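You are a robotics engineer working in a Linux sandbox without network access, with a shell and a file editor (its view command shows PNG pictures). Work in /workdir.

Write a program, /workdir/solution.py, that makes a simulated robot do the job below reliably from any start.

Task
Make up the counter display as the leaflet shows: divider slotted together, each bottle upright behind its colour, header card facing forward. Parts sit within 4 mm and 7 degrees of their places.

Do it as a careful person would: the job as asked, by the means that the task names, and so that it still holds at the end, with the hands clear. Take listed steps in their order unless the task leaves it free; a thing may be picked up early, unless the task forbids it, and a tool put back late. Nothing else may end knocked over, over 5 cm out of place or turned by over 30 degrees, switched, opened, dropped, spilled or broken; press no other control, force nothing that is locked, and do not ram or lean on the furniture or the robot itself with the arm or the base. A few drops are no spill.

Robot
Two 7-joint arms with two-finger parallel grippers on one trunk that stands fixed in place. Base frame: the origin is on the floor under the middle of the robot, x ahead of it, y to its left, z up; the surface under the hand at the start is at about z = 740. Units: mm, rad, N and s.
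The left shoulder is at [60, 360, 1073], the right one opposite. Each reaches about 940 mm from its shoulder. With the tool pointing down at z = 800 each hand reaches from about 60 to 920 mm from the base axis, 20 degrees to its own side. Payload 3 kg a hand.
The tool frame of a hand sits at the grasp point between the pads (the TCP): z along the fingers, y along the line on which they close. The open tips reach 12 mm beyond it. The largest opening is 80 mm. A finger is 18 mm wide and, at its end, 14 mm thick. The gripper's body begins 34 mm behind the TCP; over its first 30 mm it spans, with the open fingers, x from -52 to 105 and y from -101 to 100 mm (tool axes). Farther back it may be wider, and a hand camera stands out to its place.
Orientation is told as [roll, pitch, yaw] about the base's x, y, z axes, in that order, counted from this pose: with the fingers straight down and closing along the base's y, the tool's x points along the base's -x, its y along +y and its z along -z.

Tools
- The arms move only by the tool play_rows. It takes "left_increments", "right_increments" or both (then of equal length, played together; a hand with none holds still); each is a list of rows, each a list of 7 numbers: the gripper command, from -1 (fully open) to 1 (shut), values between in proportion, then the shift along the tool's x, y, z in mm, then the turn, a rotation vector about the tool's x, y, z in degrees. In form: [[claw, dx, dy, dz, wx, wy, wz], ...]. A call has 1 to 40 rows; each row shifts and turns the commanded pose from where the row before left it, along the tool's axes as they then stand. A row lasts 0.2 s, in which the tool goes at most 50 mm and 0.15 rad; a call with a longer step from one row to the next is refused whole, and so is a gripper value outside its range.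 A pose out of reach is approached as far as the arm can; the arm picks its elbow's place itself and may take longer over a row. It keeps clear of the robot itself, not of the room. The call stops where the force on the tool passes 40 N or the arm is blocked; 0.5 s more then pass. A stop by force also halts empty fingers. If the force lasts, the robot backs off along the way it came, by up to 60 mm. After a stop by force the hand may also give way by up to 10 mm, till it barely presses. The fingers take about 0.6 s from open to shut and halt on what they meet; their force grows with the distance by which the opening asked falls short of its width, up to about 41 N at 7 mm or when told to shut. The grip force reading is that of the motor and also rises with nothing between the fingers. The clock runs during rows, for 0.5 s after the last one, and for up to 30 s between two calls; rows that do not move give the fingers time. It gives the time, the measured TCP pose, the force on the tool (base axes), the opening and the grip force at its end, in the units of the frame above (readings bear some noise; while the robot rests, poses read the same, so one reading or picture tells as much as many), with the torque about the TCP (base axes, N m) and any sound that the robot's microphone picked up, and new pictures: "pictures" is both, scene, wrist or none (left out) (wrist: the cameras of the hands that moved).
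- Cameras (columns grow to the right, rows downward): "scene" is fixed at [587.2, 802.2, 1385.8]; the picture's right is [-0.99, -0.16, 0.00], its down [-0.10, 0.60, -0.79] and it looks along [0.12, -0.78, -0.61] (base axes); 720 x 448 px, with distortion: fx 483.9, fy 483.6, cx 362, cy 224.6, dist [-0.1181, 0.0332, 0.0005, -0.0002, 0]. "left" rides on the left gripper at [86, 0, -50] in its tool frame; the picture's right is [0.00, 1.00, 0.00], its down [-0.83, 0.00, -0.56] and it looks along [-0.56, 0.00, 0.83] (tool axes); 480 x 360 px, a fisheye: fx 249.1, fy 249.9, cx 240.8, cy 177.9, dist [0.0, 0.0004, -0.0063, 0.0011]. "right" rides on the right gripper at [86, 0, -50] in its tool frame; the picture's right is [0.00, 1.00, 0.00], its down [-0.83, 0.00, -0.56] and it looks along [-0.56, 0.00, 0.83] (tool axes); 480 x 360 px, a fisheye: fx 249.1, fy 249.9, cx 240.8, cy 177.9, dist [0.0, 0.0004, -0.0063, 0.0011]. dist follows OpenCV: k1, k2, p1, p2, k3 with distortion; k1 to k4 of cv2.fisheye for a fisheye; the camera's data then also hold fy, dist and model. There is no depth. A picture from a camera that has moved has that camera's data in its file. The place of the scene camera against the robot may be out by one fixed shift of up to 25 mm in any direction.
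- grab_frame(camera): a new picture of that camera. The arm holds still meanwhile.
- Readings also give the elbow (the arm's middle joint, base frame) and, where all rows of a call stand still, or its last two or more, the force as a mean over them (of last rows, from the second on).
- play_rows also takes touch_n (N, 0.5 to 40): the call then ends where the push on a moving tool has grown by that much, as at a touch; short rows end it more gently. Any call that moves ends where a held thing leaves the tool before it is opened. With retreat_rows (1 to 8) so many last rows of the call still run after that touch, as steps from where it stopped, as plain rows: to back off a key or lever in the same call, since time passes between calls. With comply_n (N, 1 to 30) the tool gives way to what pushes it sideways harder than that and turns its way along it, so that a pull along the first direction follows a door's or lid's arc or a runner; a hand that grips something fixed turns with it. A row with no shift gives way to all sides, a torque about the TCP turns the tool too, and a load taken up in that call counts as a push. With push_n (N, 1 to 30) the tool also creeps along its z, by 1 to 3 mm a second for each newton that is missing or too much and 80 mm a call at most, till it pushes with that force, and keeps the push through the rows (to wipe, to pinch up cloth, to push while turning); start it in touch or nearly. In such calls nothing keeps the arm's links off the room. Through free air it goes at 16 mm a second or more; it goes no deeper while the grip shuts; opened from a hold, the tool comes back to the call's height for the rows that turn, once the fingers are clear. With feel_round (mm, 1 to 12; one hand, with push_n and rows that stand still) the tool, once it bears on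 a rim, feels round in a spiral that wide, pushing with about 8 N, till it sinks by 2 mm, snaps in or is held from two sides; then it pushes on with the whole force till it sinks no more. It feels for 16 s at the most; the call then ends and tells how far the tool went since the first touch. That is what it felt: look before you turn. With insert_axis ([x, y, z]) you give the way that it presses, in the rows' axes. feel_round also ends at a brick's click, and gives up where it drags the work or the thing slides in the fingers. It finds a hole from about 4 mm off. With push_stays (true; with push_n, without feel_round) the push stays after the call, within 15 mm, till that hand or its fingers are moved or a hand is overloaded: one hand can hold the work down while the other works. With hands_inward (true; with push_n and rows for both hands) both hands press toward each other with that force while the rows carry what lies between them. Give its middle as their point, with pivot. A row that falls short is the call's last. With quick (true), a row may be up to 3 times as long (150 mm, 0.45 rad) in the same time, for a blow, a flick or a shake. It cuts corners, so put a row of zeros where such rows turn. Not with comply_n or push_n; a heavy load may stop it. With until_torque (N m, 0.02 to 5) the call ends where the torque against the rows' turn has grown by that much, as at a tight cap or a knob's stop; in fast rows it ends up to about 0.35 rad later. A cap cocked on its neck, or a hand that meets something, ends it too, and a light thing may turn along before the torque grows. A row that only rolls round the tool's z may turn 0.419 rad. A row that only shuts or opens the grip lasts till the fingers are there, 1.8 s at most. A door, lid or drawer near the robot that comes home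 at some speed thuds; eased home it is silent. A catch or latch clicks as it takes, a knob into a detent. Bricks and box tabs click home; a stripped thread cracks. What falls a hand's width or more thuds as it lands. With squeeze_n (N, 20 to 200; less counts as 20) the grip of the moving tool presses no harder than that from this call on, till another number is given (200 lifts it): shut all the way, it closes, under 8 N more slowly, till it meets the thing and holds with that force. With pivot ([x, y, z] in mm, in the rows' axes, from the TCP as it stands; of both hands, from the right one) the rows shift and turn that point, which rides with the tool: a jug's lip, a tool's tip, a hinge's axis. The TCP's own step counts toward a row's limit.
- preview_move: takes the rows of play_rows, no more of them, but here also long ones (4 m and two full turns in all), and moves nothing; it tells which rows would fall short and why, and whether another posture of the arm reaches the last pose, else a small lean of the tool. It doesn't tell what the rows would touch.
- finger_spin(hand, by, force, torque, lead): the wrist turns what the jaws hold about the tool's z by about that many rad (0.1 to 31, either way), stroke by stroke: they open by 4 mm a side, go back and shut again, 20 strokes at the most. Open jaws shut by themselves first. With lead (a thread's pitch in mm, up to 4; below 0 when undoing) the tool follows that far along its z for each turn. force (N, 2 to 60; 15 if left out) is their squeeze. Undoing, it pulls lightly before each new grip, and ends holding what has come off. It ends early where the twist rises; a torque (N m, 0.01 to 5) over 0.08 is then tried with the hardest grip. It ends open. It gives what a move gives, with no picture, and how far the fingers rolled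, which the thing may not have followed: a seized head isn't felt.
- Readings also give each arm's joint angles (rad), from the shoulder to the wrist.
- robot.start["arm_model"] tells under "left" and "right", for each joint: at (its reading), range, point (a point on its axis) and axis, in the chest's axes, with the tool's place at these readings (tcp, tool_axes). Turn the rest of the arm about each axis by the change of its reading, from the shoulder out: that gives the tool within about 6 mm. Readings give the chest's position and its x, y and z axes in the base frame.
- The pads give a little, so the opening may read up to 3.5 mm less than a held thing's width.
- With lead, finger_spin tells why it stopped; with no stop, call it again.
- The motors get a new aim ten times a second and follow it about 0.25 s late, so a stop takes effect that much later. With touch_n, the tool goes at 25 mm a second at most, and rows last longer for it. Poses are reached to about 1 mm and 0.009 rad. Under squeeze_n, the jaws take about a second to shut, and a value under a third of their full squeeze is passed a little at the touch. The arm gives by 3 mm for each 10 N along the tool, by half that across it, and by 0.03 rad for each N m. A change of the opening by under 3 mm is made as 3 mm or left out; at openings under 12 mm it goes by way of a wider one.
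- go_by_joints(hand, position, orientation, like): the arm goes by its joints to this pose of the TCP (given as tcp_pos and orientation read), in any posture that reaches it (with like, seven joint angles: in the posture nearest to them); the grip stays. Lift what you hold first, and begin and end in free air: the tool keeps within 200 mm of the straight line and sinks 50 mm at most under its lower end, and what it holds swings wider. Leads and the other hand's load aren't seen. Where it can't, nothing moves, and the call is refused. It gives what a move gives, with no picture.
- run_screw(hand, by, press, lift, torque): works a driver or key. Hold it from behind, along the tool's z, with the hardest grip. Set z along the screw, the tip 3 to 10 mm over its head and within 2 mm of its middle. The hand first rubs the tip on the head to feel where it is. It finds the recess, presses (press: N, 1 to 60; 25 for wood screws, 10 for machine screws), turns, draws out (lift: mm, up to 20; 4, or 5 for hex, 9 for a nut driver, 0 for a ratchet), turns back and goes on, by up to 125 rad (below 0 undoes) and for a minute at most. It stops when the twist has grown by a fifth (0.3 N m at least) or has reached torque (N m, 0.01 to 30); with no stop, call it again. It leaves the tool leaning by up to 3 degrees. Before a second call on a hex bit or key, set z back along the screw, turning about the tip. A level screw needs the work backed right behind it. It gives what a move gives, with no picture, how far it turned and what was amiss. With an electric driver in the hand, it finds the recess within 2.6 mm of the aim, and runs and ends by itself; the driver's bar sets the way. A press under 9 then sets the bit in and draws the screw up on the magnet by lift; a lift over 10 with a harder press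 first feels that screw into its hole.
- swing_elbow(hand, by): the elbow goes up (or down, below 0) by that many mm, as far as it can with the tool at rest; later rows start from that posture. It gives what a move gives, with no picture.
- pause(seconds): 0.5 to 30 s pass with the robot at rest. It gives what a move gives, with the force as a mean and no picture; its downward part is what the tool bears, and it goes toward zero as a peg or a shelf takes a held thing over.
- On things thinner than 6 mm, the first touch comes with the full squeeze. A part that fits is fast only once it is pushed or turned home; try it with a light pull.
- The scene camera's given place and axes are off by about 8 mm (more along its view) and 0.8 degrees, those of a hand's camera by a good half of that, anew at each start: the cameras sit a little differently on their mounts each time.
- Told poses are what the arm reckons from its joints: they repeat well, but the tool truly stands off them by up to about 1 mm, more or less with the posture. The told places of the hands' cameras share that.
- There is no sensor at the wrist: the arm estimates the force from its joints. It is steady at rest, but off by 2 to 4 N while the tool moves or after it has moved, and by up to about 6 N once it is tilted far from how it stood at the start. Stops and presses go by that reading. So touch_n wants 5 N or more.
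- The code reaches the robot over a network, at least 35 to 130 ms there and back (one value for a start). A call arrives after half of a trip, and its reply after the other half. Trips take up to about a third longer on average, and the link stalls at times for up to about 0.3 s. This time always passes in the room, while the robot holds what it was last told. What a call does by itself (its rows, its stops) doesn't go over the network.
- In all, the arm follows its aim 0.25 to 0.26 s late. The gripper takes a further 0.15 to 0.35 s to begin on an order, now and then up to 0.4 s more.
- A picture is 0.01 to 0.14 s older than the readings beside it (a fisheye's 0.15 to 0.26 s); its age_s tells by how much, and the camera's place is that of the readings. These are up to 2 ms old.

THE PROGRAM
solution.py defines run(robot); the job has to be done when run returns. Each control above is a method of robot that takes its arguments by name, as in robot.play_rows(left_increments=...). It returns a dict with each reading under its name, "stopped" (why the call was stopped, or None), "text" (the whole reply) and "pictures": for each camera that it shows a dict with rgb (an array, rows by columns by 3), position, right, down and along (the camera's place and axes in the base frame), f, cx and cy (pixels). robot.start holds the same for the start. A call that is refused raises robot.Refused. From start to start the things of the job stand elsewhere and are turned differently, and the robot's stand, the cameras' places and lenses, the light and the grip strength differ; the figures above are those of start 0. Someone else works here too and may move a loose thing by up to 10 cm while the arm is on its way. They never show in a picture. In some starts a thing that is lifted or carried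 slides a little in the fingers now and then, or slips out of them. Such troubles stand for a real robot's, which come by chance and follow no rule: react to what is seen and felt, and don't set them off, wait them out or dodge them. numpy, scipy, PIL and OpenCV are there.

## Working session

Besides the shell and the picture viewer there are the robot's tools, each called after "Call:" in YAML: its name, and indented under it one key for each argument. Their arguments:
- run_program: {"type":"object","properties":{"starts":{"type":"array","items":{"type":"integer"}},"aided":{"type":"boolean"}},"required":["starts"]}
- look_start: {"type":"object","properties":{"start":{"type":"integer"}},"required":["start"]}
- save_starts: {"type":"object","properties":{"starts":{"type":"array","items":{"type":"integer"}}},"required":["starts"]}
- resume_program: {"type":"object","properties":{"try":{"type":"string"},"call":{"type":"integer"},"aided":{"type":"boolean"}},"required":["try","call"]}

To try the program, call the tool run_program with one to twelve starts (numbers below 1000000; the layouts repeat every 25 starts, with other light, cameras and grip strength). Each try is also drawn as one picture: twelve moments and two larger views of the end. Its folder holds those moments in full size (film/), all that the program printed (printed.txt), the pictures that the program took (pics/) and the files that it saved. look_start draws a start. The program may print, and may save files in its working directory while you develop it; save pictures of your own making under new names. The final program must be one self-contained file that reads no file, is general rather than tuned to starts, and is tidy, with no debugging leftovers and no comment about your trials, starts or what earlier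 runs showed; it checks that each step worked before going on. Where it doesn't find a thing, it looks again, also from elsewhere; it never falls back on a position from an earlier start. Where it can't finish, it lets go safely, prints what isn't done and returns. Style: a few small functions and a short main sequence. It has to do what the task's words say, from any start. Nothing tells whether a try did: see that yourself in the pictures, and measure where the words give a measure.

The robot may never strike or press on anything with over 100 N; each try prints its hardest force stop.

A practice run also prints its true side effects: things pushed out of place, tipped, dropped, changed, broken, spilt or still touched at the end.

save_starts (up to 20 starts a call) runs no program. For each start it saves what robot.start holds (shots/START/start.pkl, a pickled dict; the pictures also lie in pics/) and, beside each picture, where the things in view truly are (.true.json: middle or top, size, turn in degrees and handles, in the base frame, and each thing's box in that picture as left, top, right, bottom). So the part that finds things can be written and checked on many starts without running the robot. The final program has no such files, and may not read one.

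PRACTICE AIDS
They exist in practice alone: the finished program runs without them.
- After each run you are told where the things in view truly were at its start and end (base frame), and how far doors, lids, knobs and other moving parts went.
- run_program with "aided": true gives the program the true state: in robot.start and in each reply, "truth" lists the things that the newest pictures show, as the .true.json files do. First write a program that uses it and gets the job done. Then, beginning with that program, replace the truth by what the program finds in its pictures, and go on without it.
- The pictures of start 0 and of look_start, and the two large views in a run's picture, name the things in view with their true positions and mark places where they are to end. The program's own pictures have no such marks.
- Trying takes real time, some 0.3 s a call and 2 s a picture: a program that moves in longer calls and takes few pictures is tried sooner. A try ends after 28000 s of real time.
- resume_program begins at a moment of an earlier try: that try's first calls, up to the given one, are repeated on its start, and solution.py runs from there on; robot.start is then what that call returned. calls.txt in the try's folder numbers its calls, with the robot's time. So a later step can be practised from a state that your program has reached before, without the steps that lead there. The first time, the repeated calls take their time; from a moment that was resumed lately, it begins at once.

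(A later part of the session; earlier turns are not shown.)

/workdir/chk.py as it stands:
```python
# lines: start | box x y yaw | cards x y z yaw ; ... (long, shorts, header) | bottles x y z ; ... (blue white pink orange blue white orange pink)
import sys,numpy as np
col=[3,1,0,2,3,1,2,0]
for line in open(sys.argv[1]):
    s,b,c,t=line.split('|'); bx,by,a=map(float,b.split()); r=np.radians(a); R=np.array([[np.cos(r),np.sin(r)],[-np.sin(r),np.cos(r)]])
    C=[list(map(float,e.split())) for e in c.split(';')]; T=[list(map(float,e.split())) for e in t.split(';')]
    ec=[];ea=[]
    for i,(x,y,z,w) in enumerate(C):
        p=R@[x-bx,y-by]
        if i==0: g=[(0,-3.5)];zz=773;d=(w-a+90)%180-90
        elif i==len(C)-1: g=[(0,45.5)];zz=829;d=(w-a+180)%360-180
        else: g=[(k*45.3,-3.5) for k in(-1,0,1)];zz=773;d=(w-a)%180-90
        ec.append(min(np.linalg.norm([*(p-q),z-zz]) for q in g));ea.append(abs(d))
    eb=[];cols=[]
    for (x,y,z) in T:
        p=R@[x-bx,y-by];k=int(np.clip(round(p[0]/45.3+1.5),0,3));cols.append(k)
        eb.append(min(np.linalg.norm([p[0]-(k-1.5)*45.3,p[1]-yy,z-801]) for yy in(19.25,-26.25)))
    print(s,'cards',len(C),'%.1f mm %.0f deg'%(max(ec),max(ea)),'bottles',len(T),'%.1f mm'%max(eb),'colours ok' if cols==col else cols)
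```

View /workdir/v/a.png

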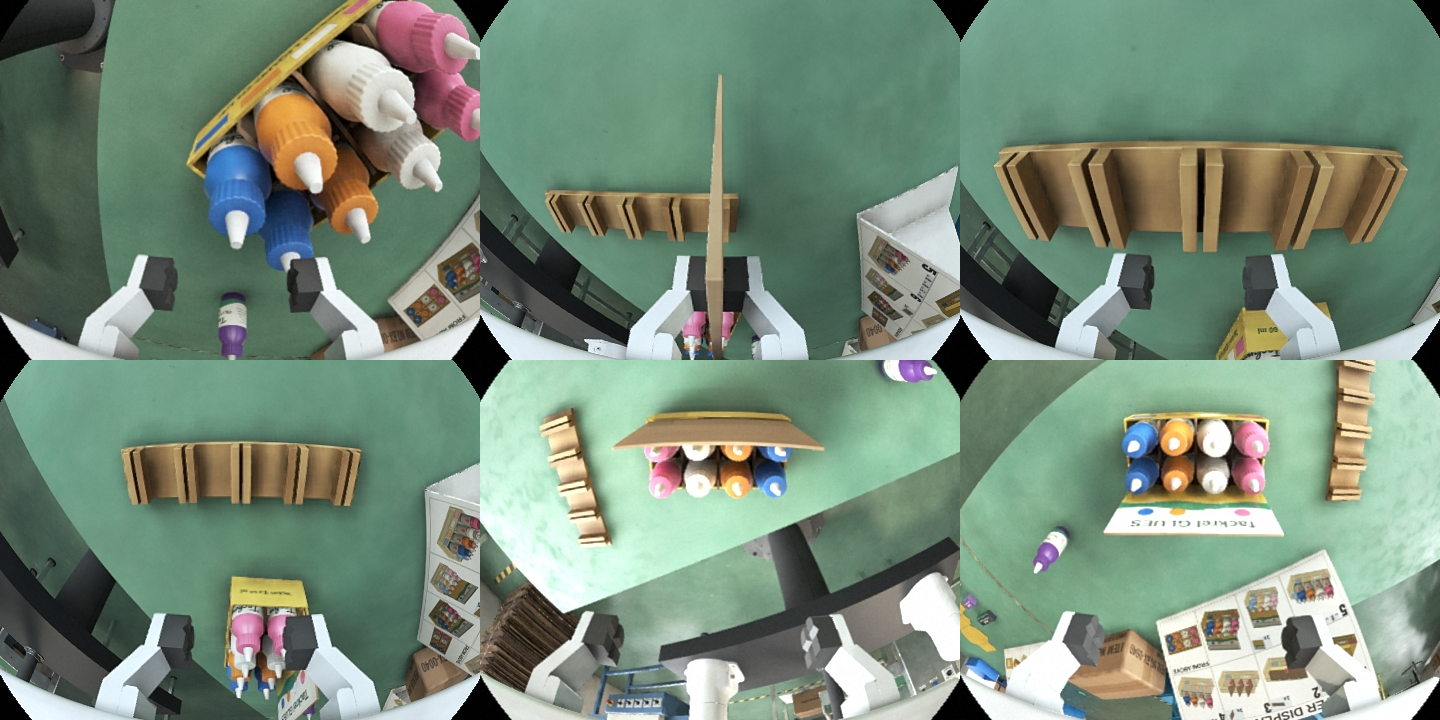

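Call:
run_program:
  starts: [311,312,313,314,315,316,317,318,319,320,321,322]

```text
start 311: the program ran to its end; ended at 862 s after 583 calls; force stops 0; side effects: none; picture: runs/077_start311/film.png
truly, at the start (base frame, mm): counter box middle [629.0, 162.0, 771.0], turned -16.0 degrees; long divider strip middle [795.0, 375.0, 777.0], turned -62.0 degrees; short divider strip middle [649.0, 298.0, 777.0], turned -62.0 degrees; short divider strip middle [697.0, 324.0, 777.0], turned -62.0 degrees; short divider strip middle [746.0, 350.0, 777.0], turned -62.0 degrees; header card middle [842.0, 400.0, 833.0], turned -62.0 degrees; blue display bottle middle [559.0, -157.0, 797.0], turned -93.0 degrees; white display bottle middle [569.0, -248.0, 797.0], turned -81.0 degrees; pink display bottle middle [562.0, -334.0, 797.0], turned -102.0 degrees; orange display bottle middle [758.0, -68.0, 797.0], turned -98.0 degrees; blue display bottle middle [677.0, -345.0, 797.0], turned -64.0 degrees; white display bottle middle [673.0, -38.0, 797.0], turned -64.0 degrees; orange display bottle middle [798.0, -151.0, 797.0], turned -144.0 degrees; pink display bottle middle [858.0, -257.0, 797.0], turned -88.0 degrees; purple display bottle middle [675.0, -232.0, 797.0], turned -67.0 degrees; strip stand middle [746.0, 350.0, 752.0], turned -62.0 degrees
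truly, at the end (base frame, mm): counter box middle [626.0, 143.0, 771.0], turned -45.0 degrees; long divider strip middle [623.0, 141.0, 773.0], turned -45.0 degrees; short divider strip middle [624.0, 141.0, 773.0], turned 45.0 degrees; short divider strip middle [592.0, 173.0, 773.0], turned 46.0 degrees; short divider strip middle [655.0, 109.0, 773.0], turned 44.0 degrees; header card middle [659.0, 176.0, 829.0], turned -45.0 degrees; blue display bottle middle [689.0, 108.0, 801.0], turned -115.0 degrees; white display bottle middle [593.0, 140.0, 801.0], turned -93.0 degrees; pink display bottle middle [560.0, 171.0, 801.0], turned -105.0 degrees; orange display bottle middle [656.0, 141.0, 801.0], turned -121.0 degrees; blue display bottle middle [657.0, 76.0, 801.0], turned -66.0 degrees; white display bottle middle [625.0, 173.0, 801.0], turned -92.0 degrees; orange display bottle middle [624.0, 108.0, 801.0], turned -160.0 degrees; pink display bottle middle [593.0, 205.0, 801.0], turned -95.0 degrees
The display is made up.

start 312: the program ran to its end; ended at 898 s after 593 calls; force stops 0; side effects: none; picture: runs/077_start312/film.png
truly, at the start (base frame, mm): counter box middle [693.0, -20.0, 771.0], turned 176.0 degrees; long divider strip middle [709.0, 255.0, 777.0], turned -111.0 degrees; short divider strip middle [555.0, 313.0, 777.0], turned -111.0 degrees; short divider strip middle [606.0, 294.0, 777.0], turned -111.0 degrees; short divider strip middle [658.0, 274.0, 777.0], turned -111.0 degrees; header card middle [759.0, 236.0, 833.0], turned -111.0 degrees; blue display bottle middle [553.0, -132.0, 797.0], turned -97.0 degrees; white display bottle middle [464.0, -262.0, 797.0], turned -56.0 degrees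; pink display bottle middle [457.0, -451.0, 797.0], turned 125.0 degrees; orange display bottle middle [592.0, -233.0, 797.0], turned 110.0 degrees; blue display bottle middle [537.0, -440.0, 797.0], turned -104.0 degrees; white display bottle middle [763.0, -199.0, 797.0], turned -95.0 degrees; orange display bottle middle [776.0, -323.0, 797.0], turned -89.0 degrees; pink display bottle middle [666.0, -416.0, 797.0], turned -106.0 degrees; purple display bottle middle [575.0, -332.0, 797.0], turned -67.0 degrees; strip stand middle [658.0, 274.0, 752.0], turned -111.0 degrees
truly, at the end (base frame, mm): counter box middle [641.0, 14.0, 771.0], turned 177.0 degrees; long divider strip middle [641.0, 17.0, 773.0], turned 178.0 degrees; short divider strip middle [641.0, 18.0, 773.0], turned -92.0 degrees; short divider strip middle [686.0, 16.0, 773.0], turned -94.0 degrees; short divider strip middle [596.0, 19.0, 773.0], turned -93.0 degrees; header card middle [638.0, -30.0, 829.0], turned 177.0 degrees; blue display bottle middle [571.0, -2.0, 801.0], turned 100.0 degrees; white display bottle middle [663.0, 38.0, 801.0], turned 152.0 degrees; pink display bottle middle [710.0, 37.0, 801.0], turned -1.0 degrees; orange display bottle middle [617.0, -3.0, 801.0], turned -42.0 degrees; blue display bottle middle [575.0, 44.0, 801.0], turned 144.0 degrees; white display bottle middle [661.0, -7.0, 801.0], turned 114.0 degrees; orange display bottle middle [620.0, 42.0, 801.0], turned 130.0 degrees; pink display bottle middle [710.0, -7.0, 801.0], turned 121.0 degrees; purple display bottle middle [575.0, -332.0, 797.0], turned -67.0 degrees
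The display is made up.

start 313: the program ran to its end; ended at 904 s after 607 calls; force stops 0; side effects: none; picture: runs/077_start313/film.png
truly, at the start (base frame, mm): counter box middle [733.0, -53.0, 771.0], turned -162.0 degrees; long divider strip middle [866.0, 152.0, 777.0], turned -103.0 degrees; short divider strip middle [705.0, 189.0, 777.0], turned -103.0 degrees; short divider strip middle [759.0, 176.0, 777.0], turned -103.0 degrees; short divider strip middle [812.0, 164.0, 777.0], turned -103.0 degrees; header card middle [918.0, 140.0, 833.0], turned -103.0 degrees; blue display bottle middle [731.0, -197.0, 797.0], turned -104.0 degrees; white display bottle middle [649.0, -393.0, 797.0], turned -93.0 degrees; pink display bottle middle [583.0, -437.0, 797.0], turned -78.0 degrees; orange display bottle middle [630.0, -284.0, 797.0], turned -100.0 degrees; blue display bottle middle [700.0, -456.0, 797.0], turned -74.0 degrees; white display bottle middle [801.0, -243.0, 797.0], turned -97.0 degrees; orange display bottle middle [816.0, -344.0, 797.0], turned -99.0 degrees; pink display bottle middle [817.0, -453.0, 797.0], turned -35.0 degrees; strip stand middle [812.0, 164.0, 752.0], turned -103.0 degrees; purple display bottle middle [725.0, -382.0, 797.0], turned -67.0 degrees
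truly, at the end (base frame, mm): counter box middle [685.0, -34.0, 771.0], turned -90.0 degrees; long divider strip middle [682.0, -35.0, 773.0], turned -90.0 degrees; short divider strip middle [682.0, -35.0, 773.0], turned 1.0 degrees; short divider strip middle [681.0, 11.0, 773.0], turned 1.0 degrees; short divider strip middle [682.0, -81.0, 773.0], turned -179.0 degrees; header card middle [729.0, -33.0, 829.0], turned -90.0 degrees; blue display bottle middle [705.0, -102.0, 801.0], turned -163.0 degrees; white display bottle middle [659.0, -11.0, 801.0], turned -134.0 degrees; pink display bottle middle [705.0, 32.0, 801.0], turned -114.0 degrees; orange display bottle middle [705.0, -57.0, 801.0], turned -152.0 degrees; blue display bottle middle [659.0, -103.0, 801.0], turned -110.0 degrees; white display bottle middle [704.0, -11.0, 801.0], turned -151.0 degrees; orange display bottle middle [659.0, -57.0, 801.0], turned -145.0 degrees; pink display bottle middle [659.0, 34.0, 801.0], turned -73.0 degrees; purple display bottle middle [725.0, -382.0, 797.0], turned -67.0 degrees
The display is made up.

start 314: the program ran to its end; ended at 1041 s after 681 calls; force stops 0; side effects: none; picture: runs/077_start314/film.png
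truly, at the start (base frame, mm): counter box middle [631.0, 3.0, 771.0], turned -16.0 degrees; long divider strip middle [796.0, 160.0, 777.0], turned -100.0 degrees; short divider strip middle [633.0, 189.0, 777.0], turned -100.0 degrees; short divider strip middle [687.0, 179.0, 777.0], turned -100.0 degrees; short divider strip middle [741.0, 169.0, 777.0], turned -100.0 degrees; header card middle [848.0, 150.0, 833.0], turned -100.0 degrees; blue display bottle middle [529.0, -192.0, 797.0], turned -137.0 degrees; white display bottle middle [607.0, -243.0, 797.0], turned -44.0 degrees; pink display bottle middle [604.0, -486.0, 797.0], turned -82.0 degrees; orange display bottle middle [766.0, -148.0, 797.0], turned -91.0 degrees; blue display bottle middle [566.0, -335.0, 797.0], turned 176.0 degrees; white display bottle middle [808.0, -244.0, 797.0], turned -95.0 degrees; orange display bottle middle [743.0, -292.0, 797.0], turned -97.0 degrees; pink display bottle middle [814.0, -422.0, 797.0], turned -83.0 degrees; strip stand middle [741.0, 169.0, 752.0], turned -100.0 degrees; purple display bottle middle [675.0, -332.0, 797.0], turned -67.0 degrees
truly, at the end (base frame, mm): counter box middle [596.0, 31.0, 771.0], turned -18.0 degrees; long divider strip middle [596.0, 27.0, 773.0], turned -18.0 degrees; short divider strip middle [596.0, 27.0, 773.0], turned 71.0 degrees; short divider strip middle [553.0, 41.0, 773.0], turned 72.0 degrees; short divider strip middle [639.0, 14.0, 773.0], turned 71.0 degrees; header card middle [611.0, 74.0, 829.0], turned -18.0 degrees; blue display bottle middle [667.0, 27.0, 801.0], turned -123.0 degrees; white display bottle middle [583.0, 54.0, 801.0], turned -29.0 degrees; pink display bottle middle [525.0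, 26.0, 801.0], turned -42.0 degrees; orange display bottle middle [625.0, 42.0, 801.0], turned -77.0 degrees; blue display bottle middle [654.0, -16.0, 801.0], turned -160.0 degrees; white display bottle middle [569.0, 13.0, 801.0], turned -77.0 degrees; orange display bottle middle [610.0, -2.0, 801.0], turned -74.0 degrees; pink display bottle middle [539.0, 68.0, 801.0], turned -51.0 degrees; purple display bottle middle [675.0, -332.0, 797.0], turned -67.0 degrees
The display is made up.

start 315: the program ran to its end; ended at 840 s after 567 calls; force stops 0; side effects: none; picture: runs/077_start315/film.png
truly, at the start (base frame, mm): counter box middle [606.0, -12.0, 771.0], turned -138.0 degrees; long divider strip middle [769.0, 160.0, 777.0], turned -99.0 degrees; short divider strip middle [606.0, 186.0, 777.0], turned -99.0 degrees; short divider strip middle [660.0, 177.0, 777.0], turned -99.0 degrees; short divider strip middle [714.0, 169.0, 777.0], turned -99.0 degrees; header card middle [821.0, 152.0, 833.0], turned -99.0 degrees; blue display bottle middle [591.0, -267.0, 797.0], turned -118.0 degrees; white display bottle middle [600.0, -389.0, 797.0], turned -5.0 degrees; pink display bottle middle [522.0, -358.0, 797.0], turned -64.0 degrees; orange display bottle middle [771.0, -181.0, 797.0], turned -106.0 degrees; blue display bottle middle [590.0, -474.0, 797.0], turned -92.0 degrees; white display bottle middle [704.0, -173.0, 797.0], turned -104.0 degrees; orange display bottle middle [823.0, -336.0, 797.0], turned -122.0 degrees; pink display bottle middle [818.0, -484.0, 797.0], turned -44.0 degrees; strip stand middle [714.0, 169.0, 752.0], turned -99.0 degrees; purple display bottle middle [675.0, -382.0, 797.0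], turned -67.0 degrees
truly, at the end (base frame, mm): counter box middle [604.0, -13.0, 771.0], turned -137.0 degrees; long divider strip middle [602.0, -10.0, 773.0], turned -137.0 degrees; short divider strip middle [602.0, -10.0, 773.0], turned -47.0 degrees; short divider strip middle [635.0, 21.0, 773.0], turned -48.0 degrees; short divider strip middle [569.0, -41.0, 773.0], turned -48.0 degrees; header card middle [635.0, -46.0, 829.0], turned -137.0 degrees; blue display bottle middle [569.0, -73.0, 801.0], turned -129.0 degrees; white display bottle middle [603.0, 22.0, 801.0], turned -3.0 degrees; pink display bottle middle [666.0, 19.0, 801.0], turned -66.0 degrees; orange display bottle middle [602.0, -43.0, 801.0], turned -122.0 degrees; blue display bottle middle [537.0, -40.0, 801.0], turned -82.0 degrees; white display bottle middle [635.0, -12.0, 801.0], turned -121.0 degrees; orange display bottle middle [571.0, -9.0, 801.0], turned -125.0 degrees; pink display bottle middle [636.0, 52.0, 801.0], turned -36.0 degrees; purple display bottle middle [675.0, -382.0, 797.0], turned -67.0 degrees
The display is made up.

start 316: the program ran to its end; ended at 848 s after 594 calls; force stops 0; side effects: none; picture: runs/077_start316/film.png
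truly, at the start (base frame, mm): counter box middle [669.0, -39.0, 771.0], turned -93.0 degrees; long divider strip middle [796.0, 205.0, 777.0], turned -121.0 degrees; short divider strip middle [654.0, 289.0, 777.0], turned -121.0 degrees; short divider strip middle [702.0, 261.0, 777.0], turned -121.0 degrees; short divider strip middle [749.0, 233.0, 777.0], turned -121.0 degrees; header card middle [842.0, 178.0, 833.0], turned -121.0 degrees; blue display bottle middle [703.0, -223.0, 797.0], turned -151.0 degrees; white display bottle middle [606.0, -370.0, 797.0], turned -103.0 degrees; pink display bottle middle [615.0, -471.0, 797.0], turned -88.0 degrees; orange display bottle middle [658.0, -294.0, 797.0], turned -74.0 degrees; blue display bottle middle [695.0, -479.0, 797.0], turned -96.0 degrees; white display bottle middle [853.0, -218.0, 797.0], turned -86.0 degrees; orange display bottle middle [808.0, -367.0, 797.0], turned 124.0 degrees; pink display bottle middle [796.0, -498.0, 797.0], turned -99.0 degrees; purple display bottle middle [675.0, -382.0, 797.0], turned -67.0 degrees; strip stand middle [749.0, 233.0, 752.0], turned -121.0 degrees
truly, at the end (base frame, mm): counter box middle [677.0, -40.0, 771.0], turned -93.0 degrees; long divider strip middle [674.0, -40.0, 773.0], turned -93.0 degrees; short divider strip middle [674.0, -40.0, 773.0], turned -3.0 degrees; short divider strip middle [677.0, 6.0, 773.0], turned -2.0 degrees; short divider strip middle [672.0, -85.0, 773.0], turned 177.0 degrees; header card middle [722.0, -44.0, 829.0], turned -93.0 degrees; blue display bottle middle [693.0, -108.0, 801.0], turned 149.0 degrees; white display bottle middle [653.0, -17.0, 801.0], turned -150.0 degrees; pink display bottle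 middle [700.0, 27.0, 801.0], turned -125.0 degrees; orange display bottle middle [694.0, -64.0, 801.0], turned -128.0 degrees; blue display bottle middle [647.0, -108.0, 801.0], turned -133.0 degrees; white display bottle middle [699.0, -19.0, 801.0], turned -145.0 degrees; orange display bottle middle [650.0, -61.0, 801.0], turned 76.0 degrees; pink display bottle middle [655.0, 29.0, 801.0], turned -136.0 degrees; purple display bottle middle [675.0, -382.0, 797.0], turned -67.0 degrees
The display is made up.

start 317: the program ran to its end; ended at 870 s after 575 calls; force stops 0; side effects: none; picture: runs/077_start317/film.png
truly, at the start (base frame, mm): counter box middle [667.0, -54.0, 771.0], turned 157.0 degrees; long divider strip middle [761.0, 183.0, 777.0], turned -100.0 degrees; short divider strip middle [599.0, 210.0, 777.0], turned -100.0 degrees; short divider strip middle [653.0, 201.0, 777.0], turned -100.0 degrees; short divider strip middle [707.0, 192.0, 777.0], turned -100.0 degrees; header card middle [814.0, 174.0, 833.0], turned -100.0 degrees; blue display bottle middle [585.0, -187.0, 797.0], turned -123.0 degrees; white display bottle middle [585.0, -302.0, 797.0], turned -67.0 degrees; pink display bottle middle [646.0, -407.0, 797.0], turned 65.0 degrees; orange display bottle middle [702.0, -184.0, 797.0], turned -122.0 degrees; blue display bottle middle [652.0, -274.0, 797.0], turned -83.0 degrees; white display bottle middle [820.0, -113.0, 797.0], turned -62.0 degrees; orange display bottle middle [818.0, -197.0, 797.0], turned 94.0 degrees; pink display bottle middle [842.0, -325.0, 797.0], turned -24.0 degrees; strip stand middle [707.0, 192.0, 752.0], turned -100.0 degrees; purple display bottle middle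 [725.0, -282.0, 797.0], turned -67.0 degrees
truly, at the end (base frame, mm): counter box middle [638.0, -15.0, 771.0], turned 155.0 degrees; long divider strip middle [639.0, -11.0, 773.0], turned 156.0 degrees; short divider strip middle [639.0, -11.0, 773.0], turned -115.0 degrees; short divider strip middle [681.0, -30.0, 773.0], turned -113.0 degrees; short divider strip middle [598.0, 7.0, 773.0], turned -113.0 degrees; header card middle [620.0, -55.0, 829.0], turned 155.0 degrees; blue display bottle middle [568.0, -5.0, 801.0], turned 59.0 degrees; white display bottle middle [670.0, -1.0, 801.0], turned 127.0 degrees; pink display bottle middle [710.0, -20.0, 801.0], turned -90.0 degrees; orange display bottle middle [610.0, -24.0, 801.0], turned 64.0 degrees; blue display bottle middle [588.0, 37.0, 801.0], turned 109.0 degrees; white display bottle middle [652.0, -44.0, 801.0], turned 119.0 degrees; orange display bottle middle [629.0, 18.0, 801.0], turned -78.0 degrees; pink display bottle middle [691.0, -61.0, 801.0], turned 174.0 degrees
The display is made up.

start 318: the program ran to its end; ended at 992 s after 662 calls; force stops 0; side effects: none; picture: runs/077_start318/film.png
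truly, at the start (base frame, mm): counter box middle [782.0, 11.0, 771.0], turned -24.0 degrees; long divider strip middle [836.0, 267.0, 777.0], turned -82.0 degrees; short divider strip middle [673.0, 246.0, 777.0], turned -82.0 degrees; short divider strip middle [727.0, 253.0, 777.0], turned -82.0 degrees; short divider strip middle [782.0, 260.0, 777.0], turned -82.0 degrees; header card middle [889.0, 274.0, 833.0], turned -82.0 degrees; blue display bottle middle [620.0, -146.0, 797.0], turned -117.0 degrees; white display bottle middle [598.0, -327.0, 797.0], turned 13.0 degrees; pink display bottle middle [759.0, -483.0, 797.0], turned -88.0 degrees; orange display bottle middle [809.0, -131.0, 797.0], turned -72.0 degrees; blue display bottle middle [609.0, -411.0, 797.0], turned 14.0 degrees; white display bottle middle [914.0, -121.0, 797.0], turned -114.0 degrees; orange display bottle middle [849.0, -275.0, 797.0], turned -96.0 degrees; pink display bottle middle [929.0, -372.0, 797.0], turned -42.0 degrees; purple display bottle middle [725.0, -332.0, 797.0], turned -67.0 degrees
truly, at the end (base frame, mm): counter box middle [680.0, 11.0, 771.0], turned -26.0 degrees; long divider strip middle [678.0, 8.0, 773.0], turned 154.0 degrees; short divider strip middle [679.0, 7.0, 773.0], turned 64.0 degrees; short divider strip middle [638.0, 27.0, 773.0], turned 65.0 degrees; short divider strip middle [719.0, -12.0, 773.0], turned 63.0 degrees; header card middle [701.0, 52.0, 829.0], turned -26.0 degrees; blue display bottle middle [750.0, -2.0, 801.0], turned -120.0 degrees; white display bottle middle [647.0, -3.0, 801.0], turned 29.0 degrees; pink display bottle middle [607.0, 17.0, 801.0], turned -59.0 degrees; orange display bottle middle [708.0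, 18.0, 801.0], turned -70.0 degrees; blue display bottle middle [729.0, -43.0, 801.0], turned 39.0 degrees; white display bottle middle [669.0, 39.0, 801.0], turned -111.0 degrees; orange display bottle middle [689.0, -22.0, 801.0], turned -83.0 degrees; pink display bottle middle [628.0, 58.0, 801.0], turned -23.0 degrees
The display is made up.

start 319: the program ran to its end; ended at 1058 s after 692 calls; force stops 0; side effects: none; picture: runs/077_start319/film.png
truly, at the start (base frame, mm): counter box middle [779.0, -81.0, 771.0], turned 48.0 degrees; long divider strip middle [750.0, 144.0, 777.0], turned -86.0 degrees; short divider strip middle [586.0, 131.0, 777.0], turned -86.0 degrees; short divider strip middle [640.0, 136.0, 777.0], turned -86.0 degrees; short divider strip middle [695.0, 140.0, 777.0], turned -86.0 degrees; header card middle [803.0, 148.0, 833.0], turned -86.0 degrees; blue display bottle middle [637.0, -163.0, 797.0], turned -118.0 degrees; white display bottle middle [552.0, -368.0, 797.0], turned -107.0 degrees; pink display bottle middle [558.0, -469.0, 797.0], turned -128.0 degrees; orange display bottle middle [632.0, -262.0, 797.0], turned -126.0 degrees; blue display bottle middle [669.0, -529.0, 797.0], turned -120.0 degrees; white display bottle middle [777.0, -243.0, 797.0], turned -104.0 degrees; orange display bottle middle [749.0, -315.0, 797.0], turned -114.0 degrees; pink display bottle middle [794.0, -429.0, 797.0], turned -55.0 degrees; strip stand middle [695.0, 140.0, 752.0], turned -86.0 degrees; purple display bottle middle [675.0, -382.0, 797.0], turned -67.0 degrees
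truly, at the end (base frame, mm): counter box middle [650.0, -11.0, 771.0], turned 48.0 degrees; long divider strip middle [652.0, -13.0, 773.0], turned 48.0 degrees; short divider strip middle [652.0, -13.0, 773.0], turned 138.0 degrees; short divider strip middle [622.0, -47.0, 773.0], turned 139.0 degrees; short divider strip middle [682.0, 20.0, 773.0], turned 138.0 degrees; header card middle [616.0, 20.0, 829.0], turned 48.0 degrees; blue display bottle middle [680.0, 52.0, 801.0], turned -46.0 degrees; white display bottle middle [653.0, -43.0, 801.0], turned 59.0 degrees; pink display bottle middle [624.0, -79.0, 801.0], turned -22.0 degrees; orange display bottle middle [650.0, 18.0, 801.0], turned -42.0 degrees; blue display bottle middle [714.0, 20.0, 801.0], turned -12.0 degrees; white display bottle middle [621.0, -14.0, 801.0], turned -23.0 degrees; orange display bottle middle [685.0, -11.0, 801.0], turned -96.0 degrees; pink display bottle middle [589.0, -49.0, 801.0], turned 44.0 degrees; purple display bottle middle [675.0, -382.0, 797.0], turned -67.0 degrees
The display is made up.

start 320: the program ran to its end; ended at 1593 s after 1085 calls; force stops 0; side effects: none; picture: runs/077_start320/film.png
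truly, at the start (base frame, mm): counter box middle [692.0, -89.0, 771.0], turned -105.0 degrees; long divider strip middle [724.0, 258.0, 777.0], turned -65.0 degrees; short divider strip middle [575.0, 188.0, 777.0], turned -65.0 degrees; short divider strip middle [625.0, 211.0, 777.0], turned -65.0 degrees; short divider strip middle [674.0, 235.0, 777.0], turned -65.0 degrees; header card middle [773.0, 281.0, 833.0], turned -65.0 degrees; blue display bottle middle [528.0, -254.0, 797.0], turned -104.0 degrees; white display bottle middle [561.0, -337.0, 797.0], turned 89.0 degrees; pink display bottle middle [489.0, -401.0, 797.0], turned -86.0 degrees; orange display bottle middle [621.0, -267.0, 797.0], turned -100.0 degrees; blue display bottle middle [620.0, -401.0, 797.0], turned -106.0 degrees; white display bottle middle [766.0, -250.0, 797.0], turned -69.0 degrees; orange display bottle middle [785.0, -314.0, 797.0], turned -81.0 degrees; pink display bottle middle [762.0, -445.0, 797.0], turned -93.0 degrees; purple display bottle middle [625.0, -332.0, 797.0], turned -67.0 degrees; strip stand middle [674.0, 235.0, 752.0], turned -65.0 degrees
truly, at the end (base frame, mm): counter box middle [660.0, -72.0, 771.0], turned -106.0 degrees; long divider strip middle [656.0, -71.0, 773.0], turned -106.0 degrees; short divider strip middle [657.0, -71.0, 773.0], turned -16.0 degrees; short divider strip middle [669.0, -27.0, 773.0], turned -15.0 degrees; short divider strip middle [644.0, -114.0, 773.0], turned -17.0 degrees; header card middle [702.0, -84.0, 829.0], turned -106.0 degrees; blue display bottle middle [661.0, -143.0, 801.0], turned -177.0 degrees; white display bottle middle [642.0, -42.0, 801.0], turned 25.0 degrees; pink display bottle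 middle [697.0, -10.0, 801.0], turned -140.0 degrees; orange display bottle middle [673.0, -100.0, 801.0], turned 160.0 degrees; blue display bottle middle [616.0, -129.0, 801.0], turned -162.0 degrees; white display bottle middle [686.0, -57.0, 801.0], turned -15.0 degrees; orange display bottle middle [628.0, -87.0, 801.0], turned -145.0 degrees; pink display bottle middle [653.0, 2.0, 801.0], turned -143.0 degrees; purple display bottle middle [625.0, -332.0, 797.0], turned -67.0 degrees
The display is made up.

start 321: the program ran to its end; ended at 1158 s after 762 calls; force stops 0; side effects: none; picture: runs/077_start321/film.png
truly, at the start (base frame, mm): counter box middle [608.0, 54.0, 771.0], turned 175.0 degrees; long divider strip middle [769.0, 325.0, 777.0], turned -105.0 degrees; short divider strip middle [610.0, 368.0, 777.0], turned -105.0 degrees; short divider strip middle [663.0, 354.0, 777.0], turned -105.0 degrees; short divider strip middle [716.0, 340.0, 777.0], turned -105.0 degrees; header card middle [821.0, 312.0, 833.0], turned -105.0 degrees; blue display bottle middle [629.0, -109.0, 797.0], turned -100.0 degrees; white display bottle middle [493.0, -185.0, 797.0], turned -81.0 degrees; pink display bottle middle [550.0, -408.0, 797.0], turned -25.0 degrees; orange display bottle middle [727.0, -63.0, 797.0], turned 91.0 degrees; blue display bottle middle [650.0, -415.0, 797.0], turned -113.0 degrees; white display bottle middle [670.0, -183.0, 797.0], turned -56.0 degrees; orange display bottle middle [819.0, -257.0, 797.0], turned -130.0 degrees; pink display bottle middle [702.0, -327.0, 797.0], turned 104.0 degrees; strip stand middle [716.0, 340.0, 752.0], turned -105.0 degrees; purple display bottle middle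 [625.0, -282.0, 797.0], turned -67.0 degrees
truly, at the end (base frame, mm): counter box middle [606.0, 55.0, 771.0], turned 175.0 degrees; long divider strip middle [606.0, 58.0, 773.0], turned 174.0 degrees; short divider strip middle [606.0, 58.0, 773.0], turned -95.0 degrees; short divider strip middle [651.0, 54.0, 773.0], turned -98.0 degrees; header card middle [601.0, 10.0, 829.0], turned 174.0 degrees; blue display bottle middle [536.0, 42.0, 801.0], turned 96.0 degrees; white display bottle middle [630.0, 79.0, 801.0], turned 115.0 degrees; pink display bottle middle [675.0, 74.0, 801.0], turned -159.0 degrees; orange display bottle middle [581.0, 38.0, 801.0], turned -73.0 degrees; blue display bottle middle [542.0, 86.0, 801.0], turned 112.0 degrees; white display bottle middle [626.0, 34.0, 801.0], turned 147.0 degrees; orange display bottle middle [584.0, 83.0, 801.0], turned -114.0 degrees; pink display bottle middle [671.0, 29.0, 801.0], turned -39.0 degrees; purple display bottle middle [625.0, -282.0, 797.0], turned -67.0 degrees
The display is made up.

start 322: the program ran to its end; ended at 827 s after 558 calls; force stops 0; side effects: none; picture: runs/077_start322/film.png
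truly, at the start (base frame, mm): counter box middle [690.0, 91.0, 771.0], turned 95.0 degrees; long divider strip middle [635.0, 319.0, 777.0], turned -89.0 degrees; short divider strip middle [470.0, 316.0, 777.0], turned -89.0 degrees; short divider strip middle [525.0, 317.0, 777.0], turned -89.0 degrees; short divider strip middle [580.0, 318.0, 777.0], turned -89.0 degrees; header card middle [689.0, 320.0, 833.0], turned -89.0 degrees; blue display bottle middle [497.0, -98.0, 797.0], turned -142.0 degrees; white display bottle middle [481.0, -187.0, 797.0], turned -88.0 degrees; pink display bottle middle [555.0, -316.0, 797.0], turned -59.0 degrees; orange display bottle middle [569.0, -88.0, 797.0], turned -115.0 degrees; blue display bottle middle [553.0, -241.0, 797.0], turned -100.0 degrees; white display bottle middle [637.0, -209.0, 797.0], turned -67.0 degrees; orange display bottle middle [782.0, -274.0, 797.0], turned -37.0 degrees; pink display bottle middle [727.0, -406.0, 797.0], turned -75.0 degrees; purple display bottle middle [625.0, -282.0, 797.0], turned -67.0 degrees; strip stand middle [580.0, 318.0, 752.0], turned -89.0 degrees
truly, at the end (base frame, mm): counter box middle [650.0, 73.0, 771.0], turned 142.0 degrees; long divider strip middle [653.0, 76.0, 773.0], turned 142.0 degrees; short divider strip middle [652.0, 76.0, 773.0], turned -128.0 degrees; short divider strip middle [688.0, 48.0, 773.0], turned -129.0 degrees; short divider strip middle [616.0, 104.0, 773.0], turned -128.0 degrees; header card middle [623.0, 38.0, 829.0], turned 142.0 degrees; blue display bottle middle [584.0, 100.0, 801.0], turned 14.0 degrees; white display bottle middle [683.0, 79.0, 801.0], turned 76.0 degrees; pink display bottle middle [690.0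, 17.0, 801.0], turned 123.0 degrees; orange display bottle middle [620.0, 72.0, 801.0], turned 44.0 degrees; blue display bottle middle [612.0, 137.0, 801.0], turned 74.0 degrees; white display bottle middle [656.0, 45.0, 801.0], turned 105.0 degrees; orange display bottle middle [648.0, 109.0, 801.0], turned 144.0 degrees; pink display bottle middle [720.0, 52.0, 801.0], turned 116.0 degrees; strip stand middle [577.0, 318.0, 752.0], turned -89.0 degrees; purple display bottle middle [625.0, -282.0, 797.0], turned -67.0 degrees
The display is made up.
```

```bash
cd /workdir && ./sm 077 && W=150 ./lg 077_start321 | grep -E "find_card" ; cat > e077.txt <<'EOF'
311|626 143 -45|623 141 773 -45;624 141 773 45;592 173 773 46;655 109 773 44;659 176 829 -45|689 108 801;593 140 801;560 171 801;656 141 801;657 76 801;625 173 801;624 108 801;593 205 801
312|641 14 177|641 17 773 178;641 18 773 -92;686 16 773 -94;596 19 773 -93;638 -30 829 177|571 -2 801;663 38 801;710 37 801;617 -3 801;575 44 801;661 -7 801;620 42 801;710 -7 801
313|685 -34 -90|682 -35 773 -90;682 -35 773 1;681 11 773 1;682 -81 773 -179;729 -33 829 -90|705 -102 801;659 -11 801;705 32 801;705 -57 801;659 -103 801;704 -11 801;659 -57 801;659 34 801
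314|596 31 -18|596 27 773 -18;596 27 773 71;553 41 773 72;639 14 773 71;611 74 829 -18|667 27 801;583 54 801;525 26 801;625 42 801;654 -16 801;569 13 801;610 -2 801;539 68 801
315|604 -13 -137|602 -10 773 -137;602 -10 773 -47;635 21 773 -48;569 -41 773 -48;635 -46 829 -137|569 -73 801;603 22 801;666 19 801;602 -43 801;537 -40 801;635 -12 801;571 -9 801;636 52 801
316|677 -40 -93|674 -40 773 -93;674 -40 773 -3;677 6 773 -2;672 -85 773 177;722 -44 829 -93|693 -108 801;653 -17 801;700 27 801;694 -64 801;647 -108 801;699 -19 801;650 -61 801;655 29 801
317|638 -15 155|639 -11 773 156;639 -11 773 -115;681 -30 773 -113;598 7 773 -113;620 -55 829 155|568 -5 801;670 -1 801;710 -20 801;610 -24 801;588 37 801;652 -44 801;629 18 801;691 -61 801
318|680 11 -26|678 8 773 154;679 7 773 64;638 27 773 65;719 -12 773 63;701 52 829 -26|750 -2 801;647 -3 801;607 17 801;708 18 801;729 -43 801;669 39 801;689 -22 801;628 58 801
319|650 -11 48|652 -13 773 48;652 -13 773 138;622 -47 773 139;682 20 773 138;616 20 829 48|680 52 801;653 -43 801;624 -79 801;650 18 801;714 20 801;621 -14 801;685 -11 801;589 -49 801
320|660 -72 -106|656 -71 773 -106;657 -71 773 -16;669 -27 773 -15;644 -114 773 -17;702 -84 829 -106|661 -143 801;642 -42 801;697 -10 801;673 -100 801;616 -129 801;686 -57 801;628 -87 801;653 2 801
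321|606 55 175|606 58 773 174;606 58 773 -95;651 54 773 -98;601 10 829 174|536 42 801;630 79 801;675 74 801;581 38 801;542 86 801;626 34 801;584 83 801;671 29 801
322|650 73 142|653 76 773 142;652 76 773 -128;688 48 773 -129;616 104 773 -128;623 38 829 142|584 100 801;683 79 801;690 17 801;620 72 801;612 137 801;656 45 801;648 109 801;720 52 801
EOF
python chk.py e077.txt
```

```text
== 077_start311
549 from side [2.3 0.7 -0.1] 1.99 near [2.3 0.8 -0.1] 1.98
583 cpu 57.94
== 077_start312
468 SETBACK something slipped out of the right hand
593 cpu 61.42
== 077_start313
607 cpu 67.59
== 077_start314
146 SETBACK the box is not in sight
159 SETBACK the box is not where it was
301 from side [-2.6 -3.3 -9.9] 1.85 near [2.0 -0.6 1.3] 1.49
313 from side [-0.3 1.2 0.1] 1.87 near [-0.4 1.2 0.1] 1.88
373 SETBACK a bottle doesn't go in
681 cpu 67.21
== 077_start315
567 cpu 52.97
== 077_start316
594 cpu 55.31
== 077_start317
575 cpu 56.40
== 077_start318
355 SETBACK a bottle is not where it was
662 cpu 62.20
== 077_start319
211 from side [1.9 -5.5 -10.6] 1.77 near [-1.2 -1.7 -1.2] 1.41
223 from side [1.0 -1.7 -0.2] 1.87 near [1.0 -1.7 -0.2] 1.87
435 SETBACK something slipped out of the right hand
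471 SETBACK a grip missed
557 SETBACK a bottle doesn't go in
692 cpu 76.44
== 077_start320
137 from side [4.1 -13.1 -19.4] 1.83 near [5.8 4.8 -1.4] 0.79
149 from side [-2.0 -0.4 1.0] 1.72 near [-1.9 -0.5 0.9] 1.69
153 SETBACK something slipped out of the left hand
169 SETBACK the long strip isn't in its place
213 loose grip [47.2 -8.5 29.0 90.0 0.0 -165.0] [721.4 -147.8 800.9 0.3 21.7 165.0] 58.00 71.00
218 SETBACK a grip missed
263 loose grip [47.2 8.5 29.0 -90.0 0.0 165.0] [709.5 -150.5 799.1 0.1 22.1 160.2] 58.00 71.00
268 SETBACK a grip missed
313 loose grip [23.6 5.5 29.0 -90.0 0.0 0.0] [661.1 -133.4 806.9 0.7 -7.2 -22.3] 58.00 71.00
368 pinch [0.0 0.0 0.0 6.0 0.0 6.0]
410 from side [2.6 -11.4 1.0] 1.84 near [2.5 -11.4 1.0] 1.83
418 SETBACK something slipped out of the left hand
468 loose grip [0.0 0.0 10.0 180.0 0.0 180.0] [521.5 46.1 787.6 0.2 -0.1 -57.7] 3 16
523 pinch [5.1 0.0 8.1 0.0 7.5 0.0]
565 from side [0.7 -11.5 0.3] 1.76 near [0.7 -11.5 0.4] 1.74
577 from side [2.8 0.3 0.2] 1.79 near [2.7 0.3 0.2] 1.79
769 SETBACK something slipped out of the right hand
1085 cpu 113.76
== 077_start321
238 SETBACK something slipped out of the left hand
279 pinch [6.0 0.00 6.0 0.00]
321 from side [-0.3 -12.3 -0.6] 1.93 near [-0.3 -12.3 -0.6] 1.94
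333 from side [0.3 1.0 0.3] 1.90 near [0.2 1.0 0.3] 1.89
466 SETBACK something slipped out of the right hand
557 SETBACK a bottle doesn't go in
608 SETBACK a bottle doesn't go in
762 cpu 73.35
== 077_start322
558 cpu 58.11
93 find_card header [0.3 109.7 8.0 1.9 0.0 -0.0] 0.96
113 find_card long strip [0.1 55.1 8.0 -0.5 0.0 -0.0] 0.80
151 find_card long strip [-0.3 -3.5 4.0 0.0 0.0 -0.4] 0.73
156 find_card short strip 1 [-0.7 -110.5 8.0 -1.4 0.0 -0.0] 0.82
184 find_card short strip 1 [-0.2 -3.7 4.0 0.0 0.0 90.0] 0.85
189 find_card short strip 2 [-0.3 -56.5 8.0 -2.1 0.0 0.0] 0.81
217 find_card short strip 2 [-44.4 -3.4 4.0 0.0 0.0 89.0] 0.73
222 find_card short strip 3 [-0.7 -1.6 8.0 -1.9 0.0 -0.0] 0.75
349 find_card short strip 3 [45.1 -3.5 4.0 0.0 0.0 91.4] 0.71
697 find_card header [-79.6 110.3 5.1 -0.3 -3.3 -0.0] 0.64
722 find_card header [0.3 44.0 4.0 0.0 0.0 -0.4] 0.76
311 cards 5 1.2 mm 1 deg bottles 8 1.6 mm colours ok
312 cards 5 1.6 mm 1 deg bottles 8 2.8 mm colours ok
313 cards 5 1.8 mm 1 deg bottles 8 2.1 mm colours ok
314 cards 5 1.3 mm 1 deg bottles 8 3.5 mm colours ok
315 cards 5 0.6 mm 1 deg bottles 8 1.6 mm colours ok
316 cards 5 1.7 mm 1 deg bottles 8 1.7 mm colours ok
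317 cards 5 1.7 mm 2 deg bottles 8 2.6 mm colours ok
318 cards 5 1.1 mm 1 deg bottles 8 1.2 mm colours ok
319 cards 5 1.0 mm 1 deg bottles 8 2.8 mm colours ok
320 cards 5 1.8 mm 1 deg bottles 8 2.0 mm colours ok
321 cards 4 1.1 mm 3 deg bottles 8 1.8 mm colours ok
322 cards 5 1.3 mm 1 deg bottles 8 2.0 mm colours ok
```

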